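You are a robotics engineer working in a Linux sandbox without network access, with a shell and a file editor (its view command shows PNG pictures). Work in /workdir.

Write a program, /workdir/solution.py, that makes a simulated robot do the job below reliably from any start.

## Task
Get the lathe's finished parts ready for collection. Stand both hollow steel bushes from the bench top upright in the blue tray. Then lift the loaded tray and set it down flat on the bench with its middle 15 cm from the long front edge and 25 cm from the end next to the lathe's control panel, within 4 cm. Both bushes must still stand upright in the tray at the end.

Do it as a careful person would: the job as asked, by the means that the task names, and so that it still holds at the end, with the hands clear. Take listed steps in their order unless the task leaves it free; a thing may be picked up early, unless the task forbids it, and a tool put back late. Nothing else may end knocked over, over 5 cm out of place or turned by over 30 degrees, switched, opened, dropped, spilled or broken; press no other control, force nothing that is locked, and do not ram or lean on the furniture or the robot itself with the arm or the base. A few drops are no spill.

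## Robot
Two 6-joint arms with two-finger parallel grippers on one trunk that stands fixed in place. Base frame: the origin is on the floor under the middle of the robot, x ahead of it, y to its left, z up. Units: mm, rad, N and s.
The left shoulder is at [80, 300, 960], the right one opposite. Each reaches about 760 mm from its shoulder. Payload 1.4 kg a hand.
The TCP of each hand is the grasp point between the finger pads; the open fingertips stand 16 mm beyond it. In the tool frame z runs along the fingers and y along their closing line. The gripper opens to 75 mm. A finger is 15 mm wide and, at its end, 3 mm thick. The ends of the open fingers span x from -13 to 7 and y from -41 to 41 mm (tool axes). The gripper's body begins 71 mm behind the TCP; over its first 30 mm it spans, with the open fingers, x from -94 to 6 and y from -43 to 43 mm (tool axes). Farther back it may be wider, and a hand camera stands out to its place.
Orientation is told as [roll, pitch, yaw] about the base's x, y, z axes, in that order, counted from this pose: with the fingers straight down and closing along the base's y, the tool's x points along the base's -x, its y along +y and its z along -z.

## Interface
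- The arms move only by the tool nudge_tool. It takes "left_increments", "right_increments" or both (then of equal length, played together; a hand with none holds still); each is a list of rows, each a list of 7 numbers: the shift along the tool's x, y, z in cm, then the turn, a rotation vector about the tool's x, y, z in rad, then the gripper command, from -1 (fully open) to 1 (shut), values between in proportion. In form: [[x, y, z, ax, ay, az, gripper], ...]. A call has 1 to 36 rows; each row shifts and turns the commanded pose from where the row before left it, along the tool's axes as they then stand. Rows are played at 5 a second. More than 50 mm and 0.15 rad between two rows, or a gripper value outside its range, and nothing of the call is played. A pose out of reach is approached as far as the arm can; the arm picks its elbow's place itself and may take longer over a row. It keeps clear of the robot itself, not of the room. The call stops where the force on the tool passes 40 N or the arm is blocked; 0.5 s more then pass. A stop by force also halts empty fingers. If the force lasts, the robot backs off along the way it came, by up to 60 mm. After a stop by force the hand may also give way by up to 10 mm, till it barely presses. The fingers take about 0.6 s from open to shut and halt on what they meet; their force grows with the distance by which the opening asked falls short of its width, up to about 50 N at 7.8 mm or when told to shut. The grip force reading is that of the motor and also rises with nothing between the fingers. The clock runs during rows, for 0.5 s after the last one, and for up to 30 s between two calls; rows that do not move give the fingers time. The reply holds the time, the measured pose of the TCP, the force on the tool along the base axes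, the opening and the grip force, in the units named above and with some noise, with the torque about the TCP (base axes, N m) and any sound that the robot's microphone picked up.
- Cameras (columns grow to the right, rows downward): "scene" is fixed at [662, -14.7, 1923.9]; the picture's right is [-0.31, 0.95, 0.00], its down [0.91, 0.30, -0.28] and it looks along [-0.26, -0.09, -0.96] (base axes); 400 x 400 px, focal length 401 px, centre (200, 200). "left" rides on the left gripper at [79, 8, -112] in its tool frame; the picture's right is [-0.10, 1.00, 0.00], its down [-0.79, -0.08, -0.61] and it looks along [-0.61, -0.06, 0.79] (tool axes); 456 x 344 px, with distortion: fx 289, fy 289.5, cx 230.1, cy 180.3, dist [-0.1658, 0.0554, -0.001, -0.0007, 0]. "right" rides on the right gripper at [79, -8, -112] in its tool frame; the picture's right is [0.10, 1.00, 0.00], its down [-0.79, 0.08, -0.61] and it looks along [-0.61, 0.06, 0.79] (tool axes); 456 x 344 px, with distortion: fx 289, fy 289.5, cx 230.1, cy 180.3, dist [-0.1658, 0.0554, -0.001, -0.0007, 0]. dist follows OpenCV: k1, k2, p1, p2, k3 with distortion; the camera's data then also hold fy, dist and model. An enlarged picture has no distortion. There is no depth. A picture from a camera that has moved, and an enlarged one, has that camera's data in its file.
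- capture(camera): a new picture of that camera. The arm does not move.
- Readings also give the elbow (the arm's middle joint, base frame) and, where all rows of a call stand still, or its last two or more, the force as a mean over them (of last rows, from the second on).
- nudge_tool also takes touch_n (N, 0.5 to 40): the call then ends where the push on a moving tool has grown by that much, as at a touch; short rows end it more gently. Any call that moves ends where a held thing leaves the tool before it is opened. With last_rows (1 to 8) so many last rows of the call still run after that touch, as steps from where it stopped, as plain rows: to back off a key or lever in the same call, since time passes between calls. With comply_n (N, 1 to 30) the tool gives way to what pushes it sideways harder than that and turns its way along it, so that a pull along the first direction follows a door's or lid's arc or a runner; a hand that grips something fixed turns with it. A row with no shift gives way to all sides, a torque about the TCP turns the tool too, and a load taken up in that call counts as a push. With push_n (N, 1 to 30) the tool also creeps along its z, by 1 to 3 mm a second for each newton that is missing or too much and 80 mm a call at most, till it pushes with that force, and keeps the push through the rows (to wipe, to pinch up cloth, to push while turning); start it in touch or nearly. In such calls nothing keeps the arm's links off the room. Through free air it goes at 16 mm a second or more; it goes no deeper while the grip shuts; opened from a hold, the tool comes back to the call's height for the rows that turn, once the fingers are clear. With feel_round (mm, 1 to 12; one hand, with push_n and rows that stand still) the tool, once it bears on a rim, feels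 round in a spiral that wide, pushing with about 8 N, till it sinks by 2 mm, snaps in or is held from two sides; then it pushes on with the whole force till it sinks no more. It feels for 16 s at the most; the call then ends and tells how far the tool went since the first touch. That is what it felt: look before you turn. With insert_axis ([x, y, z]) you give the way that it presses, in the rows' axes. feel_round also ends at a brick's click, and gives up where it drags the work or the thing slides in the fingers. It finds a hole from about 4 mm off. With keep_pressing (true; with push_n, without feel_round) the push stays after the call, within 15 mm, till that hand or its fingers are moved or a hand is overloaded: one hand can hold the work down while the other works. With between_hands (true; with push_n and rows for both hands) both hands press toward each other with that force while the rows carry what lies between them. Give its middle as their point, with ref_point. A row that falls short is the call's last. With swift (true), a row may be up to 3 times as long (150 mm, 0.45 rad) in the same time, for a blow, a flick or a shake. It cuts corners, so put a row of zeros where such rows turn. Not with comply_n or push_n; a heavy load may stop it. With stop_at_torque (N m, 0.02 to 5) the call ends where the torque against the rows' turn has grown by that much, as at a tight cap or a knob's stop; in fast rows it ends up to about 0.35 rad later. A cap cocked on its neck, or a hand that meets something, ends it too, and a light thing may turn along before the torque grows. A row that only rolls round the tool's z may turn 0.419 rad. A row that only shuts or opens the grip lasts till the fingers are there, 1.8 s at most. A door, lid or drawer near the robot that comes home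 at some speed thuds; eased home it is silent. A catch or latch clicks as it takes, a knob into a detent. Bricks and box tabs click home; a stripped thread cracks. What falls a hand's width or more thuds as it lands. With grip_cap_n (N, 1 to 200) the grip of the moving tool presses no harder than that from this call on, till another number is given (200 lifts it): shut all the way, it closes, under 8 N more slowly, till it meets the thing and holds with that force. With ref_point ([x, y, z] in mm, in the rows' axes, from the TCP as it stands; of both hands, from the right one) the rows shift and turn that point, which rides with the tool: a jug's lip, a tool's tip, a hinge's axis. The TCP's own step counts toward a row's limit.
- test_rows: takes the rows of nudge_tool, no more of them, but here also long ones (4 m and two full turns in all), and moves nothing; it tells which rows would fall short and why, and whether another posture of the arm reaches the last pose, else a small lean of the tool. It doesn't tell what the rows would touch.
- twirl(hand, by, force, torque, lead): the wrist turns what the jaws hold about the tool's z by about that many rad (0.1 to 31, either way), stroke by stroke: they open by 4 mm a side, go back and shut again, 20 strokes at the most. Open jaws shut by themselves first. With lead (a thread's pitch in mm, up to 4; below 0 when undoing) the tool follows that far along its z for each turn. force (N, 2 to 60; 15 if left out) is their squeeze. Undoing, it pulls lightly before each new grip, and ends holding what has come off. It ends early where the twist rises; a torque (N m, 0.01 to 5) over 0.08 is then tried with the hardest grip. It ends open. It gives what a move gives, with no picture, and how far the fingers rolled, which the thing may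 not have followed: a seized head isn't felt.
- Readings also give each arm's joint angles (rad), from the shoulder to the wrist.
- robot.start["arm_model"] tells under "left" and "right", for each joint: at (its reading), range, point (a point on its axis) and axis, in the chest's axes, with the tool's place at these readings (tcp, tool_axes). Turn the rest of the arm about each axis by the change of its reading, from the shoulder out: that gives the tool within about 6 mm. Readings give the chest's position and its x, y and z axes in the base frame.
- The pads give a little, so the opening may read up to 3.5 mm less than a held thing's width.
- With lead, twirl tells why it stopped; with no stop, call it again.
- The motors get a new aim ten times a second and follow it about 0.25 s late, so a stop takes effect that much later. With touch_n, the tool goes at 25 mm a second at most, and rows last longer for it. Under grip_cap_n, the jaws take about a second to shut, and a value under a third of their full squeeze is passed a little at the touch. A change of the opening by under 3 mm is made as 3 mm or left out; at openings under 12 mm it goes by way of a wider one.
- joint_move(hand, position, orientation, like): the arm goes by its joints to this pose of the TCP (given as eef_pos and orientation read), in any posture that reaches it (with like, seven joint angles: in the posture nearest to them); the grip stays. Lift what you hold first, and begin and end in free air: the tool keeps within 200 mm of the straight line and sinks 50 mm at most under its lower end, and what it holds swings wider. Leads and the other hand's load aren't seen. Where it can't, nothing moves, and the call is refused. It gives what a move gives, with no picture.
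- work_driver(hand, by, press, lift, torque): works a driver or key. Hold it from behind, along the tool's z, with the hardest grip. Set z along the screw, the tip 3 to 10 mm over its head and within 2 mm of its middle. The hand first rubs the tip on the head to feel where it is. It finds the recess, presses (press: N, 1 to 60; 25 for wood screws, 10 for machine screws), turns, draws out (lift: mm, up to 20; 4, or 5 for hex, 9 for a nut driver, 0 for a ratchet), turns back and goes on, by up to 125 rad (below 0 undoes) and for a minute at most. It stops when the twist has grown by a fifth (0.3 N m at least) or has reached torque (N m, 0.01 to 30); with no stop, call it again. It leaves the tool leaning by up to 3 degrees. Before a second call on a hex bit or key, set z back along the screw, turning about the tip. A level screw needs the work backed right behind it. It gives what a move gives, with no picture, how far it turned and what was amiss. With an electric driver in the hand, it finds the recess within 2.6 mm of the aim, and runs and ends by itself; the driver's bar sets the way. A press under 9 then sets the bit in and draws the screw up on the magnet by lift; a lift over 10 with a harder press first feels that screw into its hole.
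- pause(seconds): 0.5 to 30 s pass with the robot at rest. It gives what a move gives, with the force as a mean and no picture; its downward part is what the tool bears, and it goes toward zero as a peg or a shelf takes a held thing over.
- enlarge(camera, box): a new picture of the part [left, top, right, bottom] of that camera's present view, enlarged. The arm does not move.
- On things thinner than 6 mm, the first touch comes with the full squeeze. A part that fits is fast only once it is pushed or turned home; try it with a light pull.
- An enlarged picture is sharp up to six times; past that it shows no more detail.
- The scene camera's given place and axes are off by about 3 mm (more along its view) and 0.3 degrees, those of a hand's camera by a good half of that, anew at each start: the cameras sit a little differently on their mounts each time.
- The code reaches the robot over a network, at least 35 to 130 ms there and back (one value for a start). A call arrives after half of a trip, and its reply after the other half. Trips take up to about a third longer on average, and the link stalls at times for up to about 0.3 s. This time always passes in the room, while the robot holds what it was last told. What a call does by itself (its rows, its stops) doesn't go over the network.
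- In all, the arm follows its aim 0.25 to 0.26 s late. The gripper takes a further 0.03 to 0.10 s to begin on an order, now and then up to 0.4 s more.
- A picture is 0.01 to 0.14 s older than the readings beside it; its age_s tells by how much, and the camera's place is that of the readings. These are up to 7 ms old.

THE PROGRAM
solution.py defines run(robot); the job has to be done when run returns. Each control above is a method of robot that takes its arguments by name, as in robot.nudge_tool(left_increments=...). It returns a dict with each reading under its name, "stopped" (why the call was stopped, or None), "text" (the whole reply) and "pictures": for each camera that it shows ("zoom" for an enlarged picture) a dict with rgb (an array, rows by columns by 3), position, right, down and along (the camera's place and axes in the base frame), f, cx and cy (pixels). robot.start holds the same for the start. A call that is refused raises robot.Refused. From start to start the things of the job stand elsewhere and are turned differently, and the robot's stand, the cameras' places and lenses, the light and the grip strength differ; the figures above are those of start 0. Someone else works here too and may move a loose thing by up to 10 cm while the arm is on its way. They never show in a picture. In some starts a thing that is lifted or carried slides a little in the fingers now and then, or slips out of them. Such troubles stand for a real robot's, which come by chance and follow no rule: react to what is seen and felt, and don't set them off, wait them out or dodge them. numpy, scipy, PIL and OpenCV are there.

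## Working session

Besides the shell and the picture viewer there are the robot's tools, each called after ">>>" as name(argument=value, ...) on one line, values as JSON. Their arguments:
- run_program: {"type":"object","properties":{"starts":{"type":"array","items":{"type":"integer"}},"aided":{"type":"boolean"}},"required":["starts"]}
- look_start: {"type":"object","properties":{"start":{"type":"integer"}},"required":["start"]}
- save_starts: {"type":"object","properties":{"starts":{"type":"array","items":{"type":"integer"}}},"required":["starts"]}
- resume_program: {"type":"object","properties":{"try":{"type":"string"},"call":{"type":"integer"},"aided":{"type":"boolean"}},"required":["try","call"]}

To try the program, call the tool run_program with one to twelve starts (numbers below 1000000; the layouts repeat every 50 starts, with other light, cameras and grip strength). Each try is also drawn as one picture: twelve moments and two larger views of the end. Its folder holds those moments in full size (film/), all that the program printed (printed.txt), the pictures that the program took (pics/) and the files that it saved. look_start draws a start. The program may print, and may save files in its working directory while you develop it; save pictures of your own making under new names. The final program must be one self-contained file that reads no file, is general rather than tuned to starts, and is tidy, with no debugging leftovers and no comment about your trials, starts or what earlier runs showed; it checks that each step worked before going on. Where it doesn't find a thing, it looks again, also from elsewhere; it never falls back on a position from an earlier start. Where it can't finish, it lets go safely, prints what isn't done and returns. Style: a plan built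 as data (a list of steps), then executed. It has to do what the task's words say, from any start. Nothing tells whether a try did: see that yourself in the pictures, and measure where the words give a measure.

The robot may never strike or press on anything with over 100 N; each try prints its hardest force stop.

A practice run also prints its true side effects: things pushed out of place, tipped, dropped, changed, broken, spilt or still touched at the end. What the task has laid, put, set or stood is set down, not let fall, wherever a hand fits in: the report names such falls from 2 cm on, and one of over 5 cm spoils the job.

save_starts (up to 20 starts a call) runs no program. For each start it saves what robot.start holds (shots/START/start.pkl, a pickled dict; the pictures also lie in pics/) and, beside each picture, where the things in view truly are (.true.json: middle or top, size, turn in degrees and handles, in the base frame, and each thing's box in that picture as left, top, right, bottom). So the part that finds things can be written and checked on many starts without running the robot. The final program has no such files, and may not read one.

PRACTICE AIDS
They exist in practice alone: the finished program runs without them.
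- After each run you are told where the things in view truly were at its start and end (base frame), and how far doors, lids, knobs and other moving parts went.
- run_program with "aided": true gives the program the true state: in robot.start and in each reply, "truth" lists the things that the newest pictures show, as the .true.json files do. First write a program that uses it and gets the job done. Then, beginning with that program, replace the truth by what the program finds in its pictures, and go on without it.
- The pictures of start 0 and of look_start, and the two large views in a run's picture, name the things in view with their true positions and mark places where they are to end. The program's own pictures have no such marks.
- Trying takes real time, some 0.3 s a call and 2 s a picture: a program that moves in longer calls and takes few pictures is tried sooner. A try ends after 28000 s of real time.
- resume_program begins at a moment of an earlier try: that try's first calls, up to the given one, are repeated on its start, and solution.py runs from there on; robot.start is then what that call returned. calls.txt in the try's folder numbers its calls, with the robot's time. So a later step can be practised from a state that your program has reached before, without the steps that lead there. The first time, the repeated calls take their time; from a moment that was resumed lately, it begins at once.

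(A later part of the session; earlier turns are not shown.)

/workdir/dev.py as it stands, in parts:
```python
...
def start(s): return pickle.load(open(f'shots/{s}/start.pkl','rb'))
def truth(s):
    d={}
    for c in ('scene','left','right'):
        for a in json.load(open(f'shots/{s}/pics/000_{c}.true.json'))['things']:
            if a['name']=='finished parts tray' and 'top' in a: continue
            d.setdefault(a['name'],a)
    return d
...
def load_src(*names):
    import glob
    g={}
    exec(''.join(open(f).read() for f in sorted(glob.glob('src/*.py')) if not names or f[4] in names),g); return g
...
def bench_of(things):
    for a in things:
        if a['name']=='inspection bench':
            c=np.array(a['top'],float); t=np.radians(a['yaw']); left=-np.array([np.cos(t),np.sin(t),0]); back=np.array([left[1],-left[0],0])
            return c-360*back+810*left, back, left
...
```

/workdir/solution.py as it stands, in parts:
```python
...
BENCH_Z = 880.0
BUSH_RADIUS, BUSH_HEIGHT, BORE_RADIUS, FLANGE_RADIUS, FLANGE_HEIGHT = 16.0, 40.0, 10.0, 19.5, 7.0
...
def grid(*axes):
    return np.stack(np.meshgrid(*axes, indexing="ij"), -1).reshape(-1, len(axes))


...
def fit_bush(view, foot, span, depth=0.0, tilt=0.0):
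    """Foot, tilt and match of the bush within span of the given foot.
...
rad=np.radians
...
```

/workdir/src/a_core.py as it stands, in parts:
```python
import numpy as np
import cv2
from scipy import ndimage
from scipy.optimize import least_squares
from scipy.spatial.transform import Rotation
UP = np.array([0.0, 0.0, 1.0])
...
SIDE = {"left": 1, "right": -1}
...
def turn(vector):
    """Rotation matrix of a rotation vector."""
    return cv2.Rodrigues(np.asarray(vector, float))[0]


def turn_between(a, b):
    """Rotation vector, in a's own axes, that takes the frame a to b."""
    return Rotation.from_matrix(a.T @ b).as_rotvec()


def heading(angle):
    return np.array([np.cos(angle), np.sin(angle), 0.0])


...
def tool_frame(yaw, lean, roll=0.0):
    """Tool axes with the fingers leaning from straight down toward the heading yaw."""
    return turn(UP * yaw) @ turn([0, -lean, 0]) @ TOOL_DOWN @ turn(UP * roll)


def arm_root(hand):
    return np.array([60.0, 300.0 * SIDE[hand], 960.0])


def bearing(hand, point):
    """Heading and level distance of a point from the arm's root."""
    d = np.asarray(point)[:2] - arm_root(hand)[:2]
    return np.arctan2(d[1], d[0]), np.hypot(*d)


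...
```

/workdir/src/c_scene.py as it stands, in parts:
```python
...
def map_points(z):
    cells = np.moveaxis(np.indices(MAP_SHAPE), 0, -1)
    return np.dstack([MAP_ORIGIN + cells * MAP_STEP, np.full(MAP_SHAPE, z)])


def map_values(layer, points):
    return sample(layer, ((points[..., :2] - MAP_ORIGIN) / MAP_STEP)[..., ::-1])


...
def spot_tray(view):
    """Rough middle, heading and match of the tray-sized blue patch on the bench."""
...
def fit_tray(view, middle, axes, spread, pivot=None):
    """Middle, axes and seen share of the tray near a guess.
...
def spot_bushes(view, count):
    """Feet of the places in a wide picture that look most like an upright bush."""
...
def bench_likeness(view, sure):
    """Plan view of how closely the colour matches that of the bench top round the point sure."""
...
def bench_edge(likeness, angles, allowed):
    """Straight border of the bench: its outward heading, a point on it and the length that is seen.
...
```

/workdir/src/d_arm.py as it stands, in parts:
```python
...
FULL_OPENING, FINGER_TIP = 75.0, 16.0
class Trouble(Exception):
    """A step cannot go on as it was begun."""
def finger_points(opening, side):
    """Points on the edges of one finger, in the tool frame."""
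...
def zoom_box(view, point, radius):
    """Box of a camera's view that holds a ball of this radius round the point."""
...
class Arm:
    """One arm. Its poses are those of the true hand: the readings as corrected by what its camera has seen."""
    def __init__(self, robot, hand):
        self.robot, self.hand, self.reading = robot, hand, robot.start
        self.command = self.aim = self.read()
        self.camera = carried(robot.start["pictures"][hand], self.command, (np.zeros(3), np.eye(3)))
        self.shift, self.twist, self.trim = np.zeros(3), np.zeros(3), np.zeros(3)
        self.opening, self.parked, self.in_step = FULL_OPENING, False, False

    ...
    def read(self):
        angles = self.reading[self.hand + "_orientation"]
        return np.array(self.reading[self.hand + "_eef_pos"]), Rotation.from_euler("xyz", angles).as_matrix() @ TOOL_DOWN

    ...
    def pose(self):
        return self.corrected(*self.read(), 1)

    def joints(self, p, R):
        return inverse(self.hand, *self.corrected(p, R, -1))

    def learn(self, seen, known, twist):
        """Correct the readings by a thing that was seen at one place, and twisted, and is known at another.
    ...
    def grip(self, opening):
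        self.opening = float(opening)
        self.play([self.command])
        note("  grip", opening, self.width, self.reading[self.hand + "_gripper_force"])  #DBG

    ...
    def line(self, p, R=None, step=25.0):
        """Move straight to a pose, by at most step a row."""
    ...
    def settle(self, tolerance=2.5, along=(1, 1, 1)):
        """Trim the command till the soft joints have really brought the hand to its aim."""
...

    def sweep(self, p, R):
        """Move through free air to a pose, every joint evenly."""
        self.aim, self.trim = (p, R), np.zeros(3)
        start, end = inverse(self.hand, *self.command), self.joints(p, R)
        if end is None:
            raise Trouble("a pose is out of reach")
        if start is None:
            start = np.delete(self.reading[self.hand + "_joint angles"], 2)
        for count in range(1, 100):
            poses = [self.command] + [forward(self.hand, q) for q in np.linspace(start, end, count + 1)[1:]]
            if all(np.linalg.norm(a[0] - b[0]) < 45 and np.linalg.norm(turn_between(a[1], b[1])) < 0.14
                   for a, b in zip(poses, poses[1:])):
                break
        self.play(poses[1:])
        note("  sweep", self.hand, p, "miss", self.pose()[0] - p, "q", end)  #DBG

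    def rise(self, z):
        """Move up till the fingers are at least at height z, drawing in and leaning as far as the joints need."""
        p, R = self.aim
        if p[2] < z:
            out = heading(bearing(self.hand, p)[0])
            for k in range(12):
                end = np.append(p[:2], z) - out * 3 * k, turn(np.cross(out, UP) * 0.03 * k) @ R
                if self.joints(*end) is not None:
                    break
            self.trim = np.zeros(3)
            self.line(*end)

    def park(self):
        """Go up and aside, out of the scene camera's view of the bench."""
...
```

```bash
cd /workdir; cat > src/e_plan.py <<'EOF'


# ---------------------------------------------------------------- what is on the bench, and how to get at it

GRIP_HEIGHT, BUSH_OPENING, WALL_OPENING = 28.0, 54.0, 38.0
BUSH_LIFT, TRAY_LIFT = 44.0, 44.0
CLUTTER_HEIGHT = 28.0

Carry = namedtuple("Carry", "cost arm point axes inward end_axes spots")
Loading = namedtuple("Loading", "cost arm bush lean axes")


class Bush:
    def __init__(self, foot, axis=UP):
        self.foot, self.axis = foot, axis

    @property
    def upright(self):
        return self.axis[2] > 0.9

    @property
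    def middle(self):
        return self.foot + self.axis * BUSH_HEIGHT / 2


@lru_cache
def hand_shape(hand, opening):
    """Balls, as middles in the tool frame and radii, that stand for the fingers, the gripper's body and its camera."""
    points = np.vstack([finger_points(opening, 1), finger_points(opening, -1), grid((6, -44, -94), (-43, 0, 43), (-71, -101))])
    camera = [[85, 8 * SIDE[hand], -120], [65, 4 * SIDE[hand], -122], [40, 0, -125]]
    return np.vstack([points, camera]), np.append(np.zeros(len(points)), [13, 11, 11])


def strain(q):
    """Cost of a posture: high near full stretch and near the joints' limits."""
    if q is None:
        return np.inf
    beyond = np.maximum([(1.0 - q[2]) / 0.2, (abs(q[3]) - 1.3) / 0.1, (abs(q[5]) - 1.7) / 0.15, (q[2] - 2.4) / 0.15], 0)
    return (beyond ** 2).sum() + 0.5 * (q[4] - np.pi / 2) ** 2 + 0.2 * q[5] ** 2


class Bench:
    """The bench and the things on it, as last seen."""

    def __init__(self):
        self.tray, self.tray_axes, self.bushes = None, None, []
        self.front, self.back, self.goal = None, None, None
        self.clutter = np.full(MAP_SHAPE, 99.0)

    def in_tray_frame(self, points):
        return (points - self.tray) @ self.tray_axes

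    def over_tray(self, point):
        return bool((np.abs(self.in_tray_frame(point)[:2]) < TRAY_HALF).all())

    def ground(self, point):
        """The point on the bench or on the tray's floor under a point."""
        return np.append(point[:2], BENCH_Z + TRAY_FLOOR * self.over_tray(point))

    def loaded(self):
        return [bush for bush in self.bushes if bush.upright and self.over_tray(bush.foot)]

    def map_clutter(self, view, likeness):
        """Map the distance to all that lies on the bench besides the tray and the bushes."""
        points = map_points(BENCH_Z)
        taken = (np.nan_to_num(likeness, nan=1) < 0.3) & ((points - self.front) @ self.back > 20)
        for share in (0, 0.5, 1):
            level = points + (view["position"] - points) * share * BUSH_HEIGHT / (view["position"][2] - BENCH_Z)
            taken &= (np.abs(self.in_tray_frame(level)[..., :2]) > TRAY_HALF + 7).any(-1)
            for bush in self.bushes:
                taken &= np.linalg.norm((level - bush.middle)[..., :2], axis=-1) > (28 if bush.upright else 36)
        self.clutter = ndimage.distance_transform_edt(~ndimage.binary_opening(taken)) * MAP_STEP

    def gaps(self, points, target=None):
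        """Distances of points from the tray's walls, from the clutter and from each bush but the target."""
        heights = points[:, 2] - BENCH_Z
        beyond = np.abs(self.in_tray_frame(points)[:, :2]) - TRAY_HALF
        wall = np.maximum(np.linalg.norm(np.maximum(beyond, 0), axis=1), -beyond.max(1) - TRAY_WALL)
        level = [(wall, TRAY_HEIGHT), (np.nan_to_num(map_values(self.clutter, points), nan=99), CLUTTER_HEIGHT)]
        for bush in self.bushes:
            if bush is not target:
                radius = BUSH_RADIUS + 1 if bush.upright else 26
                level.append((np.linalg.norm((points - bush.middle)[:, :2], axis=1) - radius, BUSH_HEIGHT + TRAY_FLOOR))
        return np.array([np.hypot(np.maximum(gap, 0), np.maximum(heights - top, 0)) for gap, top in level])

    def crowding(self, arm, p, R, opening, target=None):
        """Cost of a pose of a hand by how near it comes to the bench and the things on it."""
        shape, radii = hand_shape(arm.hand, opening)
        points = p + shape @ R.T
        gaps = np.append((self.gaps(points, target) - radii).min(1), (points[:, 2] - BENCH_Z - radii)[shape[:, 2] < -30].min())
        return ((np.maximum(24 - gaps, 0) / 7) ** 3).sum()

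    def best_hold(self, arm, foot, lean, target):
        """Cost and tool axes of the best heading at which to take or leave an upright bush."""
        best, p = (np.inf, None), foot + GRIP_HEIGHT * UP
        for yaw in bearing(arm.hand, p)[0] + np.radians(np.arange(-60, 61, 10)):
            R = tool_frame(yaw, lean)
            cost = max(strain(arm.joints(p + lift * UP, R)) for lift in (0, BUSH_LIFT + 15))
            if cost < best[0]:
                cost += max(self.crowding(arm, p - back * R[:, 2], R, BUSH_OPENING, target) for back in (0, 20))
                best = min(best, (cost, R), key=lambda option: option[0])
        return best

    def best_spot(self, arm, bush, lean, spots):
        """Cost, foot and tool axes of the best of these spots in the tray for a bush that is held at this lean."""
        options = []
        for spot in spots:
            foot = self.tray + self.tray_axes @ spot
            cost, R = self.best_hold(arm, foot, lean, bush)
            options.append((cost + 3 * self.in_the_way(bush, foot) + np.linalg.norm(foot - bush.foot) / 100, foot, R))
        return min(options, key=lambda option: option[0])

    def in_the_way(self, bush, end):
        """Whether another bush stands near the straight way from this one to a point."""
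        way = np.linspace(bush.foot, end, 30)
        return any(np.linalg.norm((way - other.middle)[:, :2], axis=1).min() < 58 for other in self.bushes if other is not bush)

    def plan_loading(self, arms, bush, spots):
        """The best arm, lean and heading for taking a bush into the tray."""
        options = []
        for arm in arms:
            for lean in np.radians(np.arange(20, 58, 2.5)):
                cost, R = self.best_hold(arm, bush.foot, lean, bush)
                if np.isfinite(cost):
                    cost += self.best_spot(arm, bush, lean, spots)[0] + ((lean - 0.6) / 0.3) ** 2
                options.append(Loading(cost, arm, bush, lean, R))
        return min(options, key=lambda option: option.cost)

    def plan_carry(self, arms):
        """The best pinch on a wall for carrying the tray, in the tray's frame, with the spots for missing bushes.

        The bushes go close to that wall, one on each side of the fingers, where their weight twists the grip least.
        """
        options, placed = [], [self.in_tray_frame(bush.foot) for bush in self.loaded()]
        for k in range(4):
            inward, along = -heading(k * np.pi / 2), heading((k + 1) * np.pi / 2)
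            half, depth, apart = TRAY_HALF[k % 2], (62, 48)[k % 2], (37, 70)[k % 2]
            spots = [inward * (depth - half) + along * side * apart + TRAY_FLOOR * UP for side in (1, -1)]
            for foot in placed:
                spots.pop(int(np.argmin(np.linalg.norm(np.array(spots) - foot, axis=1))))
            weight = np.sum(placed + spots, 0) / 3
            loaded = copy(self)
            loaded.bushes = [Bush(self.tray + self.tray_axes @ foot) for foot in placed + spots]
            for offset, sense, lean, arm in product((0, -20, 20), (1, -1), np.radians(np.arange(5, 51, 5)), arms):
                point = inward * (TRAY_WALL / 2 - half) + along * (weight @ along + offset)
                point[2] = TRAY_FLOOR + 2 + FINGER_TIP * np.cos(lean) + 7 * np.sin(lean)
                axes = tool_frame((k + sense) * np.pi / 2, lean)
                cost = (weight - point) @ inward / 6 + abs(offset) / 3 + ((lean - 0.45) / 0.3) ** 2
                cost += self.tray_strain(arm, self.tray, self.tray_axes, point, axes)
                if np.isfinite(cost):
                    cost += loaded.crowding(arm, self.tray + self.tray_axes @ point, self.tray_axes @ axes, WALL_OPENING)
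                    options.append(Carry(cost, arm, point, axes, inward, None, spots))
        best = None
        for option in sorted(options, key=lambda option: option.cost):
            for angle in np.radians(np.arange(-90, 91, 5)) if best is None or option.cost < best.cost else ():
                end = turn(angle * UP) @ self.tray_axes
                cost = option.cost + self.tray_strain(option.arm, self.goal, end, option.point, option.axes)
                cost += abs(angle) + np.abs(self.back @ end)[:2] @ TRAY_HALF / 25
                if np.isfinite(cost) and (best is None or cost < best.cost):
                    best = option._replace(cost=cost, end_axes=end)
        if best is None:
            raise Trouble("no hand can carry the tray to its place")
        return best

    @staticmethod
    def tray_strain(arm, middle, tray_axes, point, axes):
        return max(strain(arm.joints(middle + tray_axes @ point + lift * UP, tray_axes @ axes)) for lift in (0, TRAY_LIFT + 35))
EOF
cat > src/f_job.py <<'EOF'


# ---------------------------------------------------------------- the job

FROM_FRONT, FROM_END, PLACED_WITHIN = 150.0, 250.0, 22.0
BUSH_MATCH = 0.42


class Job:
    def __init__(self, robot):
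        self.robot, self.bench, self.carried = robot, Bench(), False
        self.arms = [Arm(robot, hand) for hand in SIDE]
        self.scene = robot.start["pictures"]["scene"]

    # -- looking

    def scene_view(self, point=None, radius=None):
        if point is None:
            return self.robot.capture(camera="scene")["pictures"]["scene"]
        return self.robot.enlarge(camera="scene", box=zoom_box(self.scene, point, radius))["pictures"]["zoom"]

    def find_tray(self, view):
        """Look for the tray all over a wide picture; whether it was found."""
        middle, yaw, match = spot_tray(view)
        middle, axes, share = fit_tray(view, middle, turn(yaw * UP), (20, 0.01, 0.1, 1e-4))
        note("  tray", middle, "%.1f match %.2f share %.2f" % (np.degrees(yaw), match, share), TR("tray"))  #DBG
        if match < 0.45 or share < 0.35:
            return False
        if self.bench.tray is not None and axes[:, 0] @ self.bench.tray_axes[:, 0] < 0:
            axes = axes @ turn(np.pi * UP)
        self.bench.tray, self.bench.tray_axes = np.append(middle[:2], BENCH_Z), turn(np.arctan2(axes[1, 0], axes[0, 0]) * UP)
        return True

    def survey(self):
        """With the arms out of the way, find the tray, both bushes and what else lies about."""
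        bench = self.bench
        for arm in self.arms:
            arm.park()
        view = self.scene_view()
        if not self.find_tray(view):
            raise Trouble("the tray is not seen")
        bench.bushes = []
        for foot, _ in spot_bushes(view, 6):
            foot = bench.ground(foot)
            foot, _, match = fit_bush(self.scene_view(foot + 20 * UP, 70), foot, 9)
            note("  bush", foot, "%.2f" % match, TR("bush", foot))  #DBG
            if match > BUSH_MATCH:
                bench.bushes.append(Bush(foot))
            if len(bench.bushes) == 2:
                break
        self.likeness = bench_likeness(view, bench.tray + 200 * heading(0))
        if bench.front is None:
            self.find_front()
        bench.map_clutter(view, self.likeness)

    def find_front(self):
        """Find the bench's long front edge, which runs between the robot and the tray."""
        tray = self.bench.tray
        best = (0.0, None, 0.0)
        for angle in np.radians(np.arange(120, 241, 1.0)):
            def allowed(points):
                return ((points - tray) @ heading(angle) > 10) & ((points - tray) @ heading(angle) < 420) & (points[..., 0] > 180)
            best = max(best, bench_edge(self.likeness, [angle], allowed), key=lambda edge: edge[2])
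        angle, point, length = best
        note("  front", np.degrees(angle), point, length)  #DBG
        if length < 150:
            raise Trouble("the bench's front edge is not seen")
        angle, point, _ = bench_edge(self.likeness, angle + np.radians(np.arange(-1, 1.1, 0.2)),
                                     lambda points: np.abs((points - point) @ heading(angle)) < 25)
        self.bench.front, self.bench.back = point, -heading(angle)

    def find_goal(self):
        """Find the bench's end by the lathe's control panel, on the robot's left, and measure off the tray's place."""
        bench, arm = self.bench, self.arms[0]
        left = np.cross(UP, bench.back)
        outward = np.arctan2(left[1], left[0])

        def allowed(points):
            return ((points - bench.tray) @ left > 100) & (np.abs((points - bench.front) @ bench.back - 250) < 250)

        _, point, length = bench_edge(self.likeness, [outward], allowed)
        note("  end", point, length)  #DBG
        if length < 100:
            point = bench.front + 100 * bench.back
            point += left * ((arm_root("left") - point) @ left + 150)
            for _ in range(4):
                arm.look_along(point, outward - np.pi / 2)
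                view = arm.look()
                likeness = bench_likeness(view, point - 120 * left)
                angle, seen, length = bench_edge(likeness, outward + np.radians(np.arange(-8, 8.1, 0.5)), allowed)
                offset = (seen - view["position"]) @ heading(angle)
                note("  end by hand", np.degrees(angle - outward), seen, length, offset)  #DBG
                point = point + left * ((view["position"] - point) @ left + (offset if length > 50 else 100))
                if length > 50 and abs(offset) < 35:
                    break
            else:
                raise Trouble("the bench's end is not seen")
        corner = bench.front + left * ((point - bench.front) @ left)
        bench.goal = np.append((corner + FROM_FRONT * bench.back - FROM_END * left)[:2], BENCH_Z)
        note("  goal", bench.goal)  #DBG

    def sight_bush(self, arm, bush, span):
        """Correct the arm by its camera's view of a standing bush."""
        foot, twist, match = fit_bush(arm.look(bush.middle, span + 38), bush.foot, span, span, 0.08)
        note("  sight bush", foot - bush.foot, np.degrees(twist), "%.2f" % match, TR("bush", foot))  #DBG
        if match < 0.33:
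            raise Trouble("the bush is no longer where it was")
        bush.foot = arm.learn(foot, bush.foot, twist)

    def sight_tray(self, arm):
        """Correct the arm by its camera's view of the tray; whether the tray was where it had been seen."""
        bench = self.bench
        middle, axes, share = fit_tray(arm.look(), bench.tray, bench.tray_axes, (7, 6, 0.05, 0.04), arm.pose()[0])
        twist = Rotation.from_matrix(axes @ bench.tray_axes.T).as_rotvec()
        near = bench.ground(arm.pose()[0])
        seen = middle + axes @ bench.in_tray_frame(near)
        note("  sight tray", seen - near, np.degrees(twist), "%.2f" % share, TR("tray"))  #DBG
        if share < 0.15 or np.linalg.norm(seen - near) > 25 or np.linalg.norm(twist) > 0.17:
            return False
        arm.learn(seen, near, twist)
        return True

    # -- bushes

    def load_bush(self):
        """Bring one more bush into the tray."""
        bench = self.bench
        self.carried = False
        loose = [bush for bush in bench.bushes if bush not in bench.loaded()]
        if not loose:
            raise Trouble("a bush is not seen")
        carry = bench.plan_carry(self.arms)
        plan = min((bench.plan_loading(self.arms, bush, carry.spots) for bush in loose), key=lambda plan: plan.cost)
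        note("PLAN", plan.arm.hand, plan.bush.foot, "cost %.1f lean %.0f" % (plan.cost, np.degrees(plan.lean)), "| carry %.1f" % carry.cost, carry.arm.hand, carry.point)  #DBG
        if not np.isfinite(plan.cost):
            raise Trouble("a bush is out of reach")
        self.take(plan.arm, plan.bush, plan.axes)
        self.put_in_tray(plan.arm, plan.bush, plan.lean, carry.spots)

    def take(self, arm, bush, R):
        """Close in on a standing bush by sight and grip it."""
        arm.opening = BUSH_OPENING
        arm.sweep(bush.foot + (GRIP_HEIGHT + 20) * UP - 75 * R[:, 2], R)
        for span, back in ((24, 34), (10, 0)):
            self.sight_bush(arm, bush, span)
            arm.line(bush.foot + GRIP_HEIGHT * UP - back * R[:, 2], R, step=15)
            arm.settle()
        arm.grip(0)
        if abs(arm.width - 2 * BUSH_RADIUS) > 5:
            raise Trouble("the fingers missed the bush")

    def put_in_tray(self, arm, bush, lean, spots):
        bench = self.bench
        arm.trim = arm.trim + 8 * UP
        for _ in range(3):
            _, foot, R = bench.best_spot(arm, bush, lean, spots)
            if R is None:
                raise Trouble("the tray is out of reach")
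            height = BENCH_Z + GRIP_HEIGHT + BUSH_LIFT + 16 * bench.in_the_way(bush, foot)
            arm.line(np.append(arm.aim[0][:2], height), step=10)
            arm.settle(4, UP)
            PEEK(self, "bush", arm)  #DBG
            arm.travel(np.append(foot[:2], height), R, 18)
            before = bench.tray
            self.find_tray(self.scene_view())
            if np.linalg.norm(bench.tray - before) < 8 and self.sight_tray(arm):
                break
        arm.line(*arm.aim)
        arm.settle()
        PEEK(self, "bush", arm)  #DBG
        arm.line(foot + (GRIP_HEIGHT + 8) * UP, step=8)
        arm.settle(3)
        arm.trim = arm.trim - 6 * UP
        arm.line(foot + (GRIP_HEIGHT - 2) * UP, step=4)
        PEEK(self, "bush", arm)  #DBG
        note("  wanted", foot)  #DBG
        arm.grip(BUSH_OPENING)
        arm.line(arm.aim[0] - 30 * R[:, 2] + 35 * UP, step=12)

    # -- the tray

    def carry_tray(self):
        """Pinch a wall of the tray, lift it, carry it to its place and set it down."""
        bench = self.bench
        plan = bench.plan_carry(self.arms)
        arm = plan.arm
        p, R = bench.tray + bench.tray_axes @ plan.point, bench.tray_axes @ plan.axes
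        note("CARRY", arm.hand, "%.1f" % plan.cost, plan.point, "lean %.0f" % np.degrees(np.arccos(-R[2, 2])), np.degrees(turn_between(bench.tray_axes, plan.end_axes)))  #DBG
        arm.opening = WALL_OPENING
        arm.sweep(p + 70 * UP, R)
        for height in (36, 0):
            if not self.sight_tray(arm):
                raise Trouble("the tray is no longer where it was")
            arm.line(p + height * UP, R, step=10)
            arm.settle()
        arm.grip(0)
        if not 0.6 < arm.width < 8:
            raise Trouble("the fingers missed the tray's wall")
        PEEK(self, "tray", arm)  #DBG
        unloaded = arm.trim
        level = turn(np.cross(plan.inward, UP) * 0.07) @ plan.axes
        arm.trim = arm.trim + 20 * UP
        arm.line(p + TRAY_LIFT * UP, bench.tray_axes @ level, step=6)
        arm.settle(4, UP)
        PEEK(self, "tray", arm)  #DBG
        p, R = bench.goal + plan.end_axes @ plan.point, plan.end_axes @ plan.axes
        arm.travel(p + TRAY_LIFT * UP, plan.end_axes @ level, 12)
        arm.settle(4)
        PEEK(self, "tray", arm)  #DBG
        arm.line(p + 12 * UP, step=5)
        arm.settle(4)
        PEEK(self, "tray", arm)  #DBG
        arm.trim = np.append(arm.trim[:2], min(unloaded[2], 0))
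        arm.line(p - 3 * UP, R, step=4)
        PEEK(self, "tray", arm)  #DBG
        arm.grip(WALL_OPENING)
        self.carried = True
        arm.line(p + 70 * UP, step=12)

    def delivered(self):
        return self.carried and np.linalg.norm(self.bench.tray - self.bench.goal) < PLACED_WITHIN

    def let_go(self):
        for arm in self.arms:
            if not arm.parked:
                arm.grip(BUSH_OPENING)


Step = namedtuple("Step", "name act done")


def run(robot):
    robot = Recorder(robot)  #DBG
    job = Job(robot)
    bench = job.bench
    plan = [
        Step("find the tray's place on the bench", job.find_goal, lambda: bench.goal is not None),
        Step("stand the first bush in the tray", job.load_bush, lambda: len(bench.loaded()) >= 1),
        Step("stand the second bush in the tray", job.load_bush, lambda: len(bench.loaded()) == 2),
        Step("lift the loaded tray to its place", job.carry_tray, job.delivered),
    ]
    left = plan
    for _ in range(9):
        try:
            job.survey()
            left = [step for step in plan if not step.done()]
            if not left:
                break
            note("STEP", left[0].name)  #DBG
            left[0].act()
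        except Trouble as trouble:
            print("Trouble:", trouble)
            note("TROUBLE", trouble)  #DBG
            job.let_go()
    robot.save()  #DBG
    print("Not done: " + "; ".join(step.name for step in left) if left else "Done.")
EOF
python3 - <<'EOF'
s=open('/workdir/src/d_arm.py').read()
s=s.replace('''    def sweep(self, p, R):''','''    def travel(self, p, R, step):
        """Carry a load to a pose in short legs, keeping to its height."""
        p0, R0 = self.aim
        twist = turn_between(R0, R)
        count = int(np.linalg.norm(p - p0) / 70) + 1
        for s in np.arange(1, count + 1) / count:
            self.line(p0 + (p - p0) * s, R0 @ turn(twist * s), step)
            self.settle(5, UP)

    def sweep(self, p, R):''')
s=s.replace('''    def rise(self, z):''','''    def look_along(self, point, yaw):
        """Bring the hand low over a point of the bench, with its camera looking along the heading yaw."""
        poses = [(np.append(point[:2], 965), tool_frame(yaw, lean)) for lean in np.radians(np.arange(10, 51, 5))]
        self.sweep(*min(poses, key=lambda pose: strain(self.joints(*pose)) - 9 * -pose[1][2, 2]))

    def rise(self, z):''')
open('/workdir/src/d_arm.py','w').write(s)
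s=open('/workdir/src/a_core.py').read()
s='from collections import namedtuple\nfrom copy import copy\nfrom functools import lru_cache\nfrom itertools import product\n\n'+s.replace('import numpy as np\nimport cv2\n','import cv2\nimport numpy as np\n')
open('/workdir/src/a_core.py','w').write(s)
EOF
cat > exp/dbg.py <<'EOF'


import pickle
np.set_printoptions(precision=1, suppress=True, linewidth=200)
OUT=open('out.txt','w'); LOG=[]; LAST={}
def note(*a): print(*a,file=OUT,flush=True)
def odd(r): return [l for l in r['text'].split('\n') if not l.startswith(('left_','right_','chest','time','left joints','right joints'))]
def TR(name,near=None):
    c=[a for a in LAST.get('truth',[]) if name in a['name'] and 'centre' in a and 'blank' not in a['name'] and ('tray'!=name or 'finished' in a['name'])]
    if near is not None: c.sort(key=lambda a:np.linalg.norm(a['centre']-near))
    return '' if not c else f"T={c[0]['centre']} y{c[0]['yaw']} t{c[0]['tilt']} z{c[0]['foot_top_z']}"
def PEEK(job,name,arm):
    if 'truth' in job.robot.start:
        job.robot.capture(camera=arm.hand); note('  PEEK',arm.pose()[0],TR(name,arm.pose()[0]))
class Recorder:
    def __init__(s,r): s.r=r; s.start=r.start; s.Refused=r.Refused
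    def __getattr__(s,n):
        def f(**k):
            r=getattr(s.r,n)(**k)
            if 'truth' in r and r.get('pictures'): LAST['truth']=r['truth']
            if r.get('pictures'): LOG.append(dict(r))
            if n=='nudge_tool' and odd(r): note('  ODD',odd(r))
            return r
        return f
    def save(s): pass
_look=Arm.look
def look(self,*a):
    v=_look(self,*a); VIEWS.append((self.hand,self.pose(),v,LAST.get('truth'))); pickle.dump(VIEWS[-1],open('view%02d.pkl'%len(VIEWS),'wb')); note('  view',len(VIEWS)); return v
VIEWS=[]; Arm.look=look
EOF
cat > build.sh <<'EOF'
#!/bin/bash
# ./build.sh [extra files]: development build;  ./build.sh final: the clean program
cd /workdir
if [ "$1" = final ]; then cat src/*.py | grep -v '#DBG' > solution.py; else cat src/*.py exp/dbg.py "$@" > solution.py; fi
python3 -m py_compile solution.py && python3 -m pyflakes solution.py 2>/dev/null; true
EOF
chmod +x build.sh
cat > t5.py <<'EOF'
from dev import *
import time
G=load_src(); G['note']=lambda *a:None; globals().update(G); np.set_printoptions(precision=0,suppress=True,linewidth=150); rad=np.radians
for s in range(50):
    r=start(s)
    class R_: start=r
    arms=[Arm(R_,h) for h in SIDE]
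    for a in arms: a.shift=np.array([-6.,0,0])
    T=truth(s); t=T['finished parts tray']; b=Bench(); b.tray=np.array(t['centre'])-[0,0,14]; b.tray_axes=turn(UP*rad(t['yaw']))
    B=bench_of(T.values()) or bench_of([dict(name='inspection bench',top=[690,{22:-410,30:-310}.get(s%50,-360),880],yaw=-90)])
    b.front,b.back,b.goal=B[0],B[1],B[0]+150*B[1]-250*B[2]
    b.bushes=[Bush(np.array(T[n]['centre'])-[0,0,20]) for n in ('coolant-wet bush','turned bush')]
    t0=time.time(); c=b.plan_carry(arms); t1=time.time()
    P=[b.plan_loading(arms,x,c.spots) for x in b.bushes]
    print(s,c.arm.hand[0],'%.0f'%c.cost,c.point,'lean %.0f turn %.0f'%(np.degrees(np.arccos(-c.axes[2,2])),np.degrees(turn_between(b.tray_axes,c.end_axes)[2])),'|',*['%s r%.0f c%.0f l%.0f;'%(p.arm.hand[0],bearing(p.arm.hand,p.bush.foot)[1],p.cost,np.degrees(p.lean)) for p in P],'%.1f %.1f'%(t1-t0,time.time()-t1))
EOF
python3 t5.py
```

```text
0 l 15 [ -0. -84.  23.] lean 30 turn 10 | l r601 c4 l48; r r475 c3 l38; 0.2 0.4
1 l 15 [ -0. -84.  23.] lean 25 turn 0 | l r551 c3 l38; r r409 c3 l38; 0.2 0.7
2 l 15 [ -0. -84.  23.] lean 25 turn 0 | l r577 c3 l42; r r432 c3 l30; 0.2 0.5
3 l 16 [ -0. -84.  23.] lean 20 turn 5 | l r643 c7 l53; r r443 c2 l35; 0.2 0.5
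4 l 15 [ -0. -84.  23.] lean 25 turn 0 | l r719 cinf l20; r r444 c3 l28; 0.2 0.4
5 l 15 [ 0. 84. 23.] lean 25 turn 10 | l r635 c6 l53; r r513 c3 l38; 0.2 0.4
6 l 16 [ 0. 84. 23.] lean 25 turn 10 | l r606 c4 l50; r r531 c3 l40; 0.2 0.4
7 l 15 [ -0. -84.  23.] lean 35 turn 0 | l r602 c4 l48; r r440 c2 l30; 0.1 0.5
8 l 16 [ -0. -84.  23.] lean 35 turn -20 | l r769 cinf l20; r r601 c7 l48; 0.1 0.2
9 l 15 [ -0. -84.  23.] lean 25 turn 0 | l r578 c4 l42; r r460 c2 l30; 0.2 0.6
10 l 17 [ 0. 84. 23.] lean 40 turn 0 | l r655 c11 l55; r r406 c2 l38; 0.1 0.4
11 l 15 [ 0. 84. 23.] lean 25 turn -10 | l r506 c4 l30; r r391 c3 l38; 0.2 0.6
12 l 16 [ -0. -84.  23.] lean 25 turn 20 | l r612 c6 l50; r r528 c3 l40; 0.2 0.4
13 l 34 [-124.  -20.   22.] lean 50 turn 10 | l r758 cinf l20; r r499 c3 l42; 0.2 0.3
14 l 21 [ 0. 84. 23.] lean 40 turn 0 | l r565 c3 l42; r r381 c2 l32; 0.2 0.5
15 l 15 [ -0. -84.  23.] lean 25 turn 0 | l r550 c4 l38; r r401 c4 l40; 0.2 0.7
16 l 20 [ 0. 84. 22.] lean 45 turn -5 | l r697 cinf l20; r r449 c2 l32; 0.2 0.4
17 l 15 [ -0. -84.  23.] lean 30 turn 0 | l r537 c3 l38; r r415 c2 l35; 0.2 0.7
18 l 15 [ -0. -84.  23.] lean 25 turn 0 | l r613 c5 l50; r r309 c2 l32; 0.2 0.6
19 l 16 [ 0. 84. 23.] lean 35 turn 0 | l r643 c7 l53; r r533 c4 l35; 0.2 0.4
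20 l 17 [ -0. -84.  23.] lean 40 turn -15 | l r731 cinf l20; r r634 c10 l53; 0.2 0.2
21 l 16 [ -0. -84.  23.] lean 30 turn 5 | l r670 c28 l58; r r465 c3 l40; 0.2 0.4
22 l 15 [ 0. 84. 23.] lean 25 turn 0 | l r557 c3 l40; r r338 c2 l38; 0.2 0.5
23 l 16 [ 0. 84. 23.] lean 25 turn -15 | l r735 cinf l20; r r477 c5 l40; 0.1 0.3
24 l 16 [ -0. -84.  23.] lean 40 turn 0 | l r715 cinf l20; r r391 c3 l38; 0.1 0.3
25 l 16 [ -0. -84.  23.] lean 25 turn 10 | l r641 c7 l53; r r490 c3 l32; 0.2 0.4
26 l 15 [ -0. -84.  23.] lean 25 turn 0 | l r729 cinf l20; r r535 c3 l38; 0.1 0.3
27 l 15 [ 0. 84. 23.] lean 30 turn -15 | l r599 c6 l48; r r453 c3 l38; 0.2 0.5
28 l 16 [ 0. 84. 23.] lean 30 turn 25 | l r547 c3 l38; r r436 c4 l28; 0.2 0.5
29 l 34 [124.  20.  22.] lean 50 turn 0 | l r712 cinf l20; r r592 c3 l45; 0.2 0.2
30 l 16 [ -0. -84.  23.] lean 35 turn 0 | l r714 cinf l20; r r329 c2 l32; 0.2 0.5
31 l 16 [ -0. -84.  23.] lean 30 turn 5 | l r771 cinf l20; r r362 c2 l38; 0.1 0.5
32 l 16 [ -0. -84.  23.] lean 30 turn 20 | l r732 cinf l20; r r419 c3 l38; 0.2 0.4
33 l 16 [ -0. -84.  23.] lean 40 turn 10 | l r682 cinf l20; r r413 c2 l38; 0.2 0.4
34 l 18 [ -0. -84.  23.] lean 40 turn 30 | l r636 c6 l53; r r575 c4 l42; 0.2 0.4
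35 l 21 [ 0. 84. 22.] lean 45 turn -40 | l r655 c14 l55; r r507 c2 l35; 0.2 0.4
36 l 15 [ 0. 84. 23.] lean 25 turn 5 | l r548 c3 l38; r r418 c2 l35; 0.2 0.6
37 l 23 [ 0. 84. 22.] lean 45 turn 15 | l r642 c6 l53; r r493 c3 l38; 0.2 0.4
38 l 17 [ -0. -84.  23.] lean 25 turn 10 | l r680 cinf l20; r r493 c3 l38; 0.2 0.3
39 r 23 [ -0. -84.  22.] lean 45 turn 45 | l r645 c13 l53; l r932 cinf l20; 0.1 0.2
40 l 15 [ -0. -84.  23.] lean 25 turn 0 | l r647 c9 l53; r r455 c2 l35; 0.2 0.5
41 r 16 [ -0. -84.  23.] lean 40 turn -5 | l r732 cinf l20; r r378 c2 l30; 0.2 0.4
42 l 21 [ -0. -84.  22.] lean 45 turn -5 | l r605 c4 l48; r r534 c2 l38; 0.1 0.4
43 l 26 [ -0. -84.  22.] lean 45 turn 20 | l r776 cinf l20; r r504 c2 l38; 0.1 0.3
44 l 15 [ -0. -84.  23.] lean 25 turn 0 | l r634 c6 l53; r r424 c3 l38; 0.2 0.4
45 l 15 [ -0. -84.  23.] lean 35 turn 0 | l r625 c6 l53; r r446 c2 l38; 0.2 0.5
46 l 16 [ -0. -84.  23.] lean 20 turn 5 | l r605 c4 l48; r r348 c3 l38; 0.2 0.6
47 l 15 [ -0. -84.  23.] lean 35 turn 0 | r r604 c5 l53; r r402 c2 l32; 0.2 0.6
48 l 15 [ -0. -84.  23.] lean 30 turn 0 | l r597 c3 l48; r r425 c3 l38; 0.2 0.6
49 l 15 [ 0. 84. 23.] lean 25 turn 5 | l r546 c3 l38; r r331 c3 l30; 0.2 0.7
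```

```bash
cd /workdir; sed -i 's/self.shift, self.twist, self.trim = np.zeros(3), np.zeros(3), np.zeros(3)/self.shift, self.twist, self.trim = np.array([-5.0, 0, 0]), np.zeros(3), np.zeros(3)/' src/d_arm.py; ./build.sh
cat > o.sh <<'EOF'
#!/bin/bash
# last run's out.txt for each given start; G = lines to leave out
for s in "$@"; do d=$(ls -d runs/*_start$s | sort -t/ -k2 -n | tail -1); echo "== $d"; grep -Ev "${G:-^  (line|sweep|view|ODD)}" $d/out.txt | sed 's/  */ /g; s/\[ /[/g; s/\. / /g; s/\.\]/]/g; s/\.0,/,/g; s/\.0\]/]/g' | cut -c1-170; done
EOF
```

```text
(no output)
```

>>> run_program(starts=[1], aided=true)

```text
start 1: the program ran to its end; ended at 175 s after 147 calls; force stops 0; side effects: none; picture: runs/015_start1/film.png
truly, at the start (base frame, mm): turned bush middle [467.0, -342.0, 900.0], turned -106.0 degrees; finished parts tray top [404.0, -60.0, 882.0], turned -90.0 degrees; coolant-wet bush middle [567.0, 83.0, 900.0], turned 58.0 degrees; finished parts tray middle [404.0, -60.0, 894.0], turned -90.0 degrees; inspection bench top [690.0, -360.0, 880.0], turned -90.0 degrees; hex key set middle [574.0, -210.0, 894.0], turned -75.0 degrees; marker pen middle [574.0, -80.0, 889.0], turned -20.0 degrees; parts scale tare button middle [644.0, -495.0, 899.0], slid to -0.0 (shut 0.0, open 2.0); parts scale middle [730.0, -440.0, 889.0], turned -90.0 degrees
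truly, at the end (base frame, mm): turned bush middle [473.0, 120.0, 904.0], turned -103.0 degrees; finished parts tray top [501.0, 189.0, 882.0], turned -90.0 degrees; coolant-wet bush middle [466.0, 260.0, 904.0], turned 84.0 degrees; finished parts tray middle [501.0, 189.0, 894.0], turned -90.0 degrees; inspection bench top [690.0, -360.0, 880.0], turned -90.0 degrees; steel blank middle [432.0, -880.0, 914.0], turned -90.0 degrees
truly, parts that move: parts scale tare button slides from 0 (shut) to 2 (open) mm: -0 at the start, -0 to -0 on the way, -0 at the end
Trouble: the bush is no longer where it was
Done.
```

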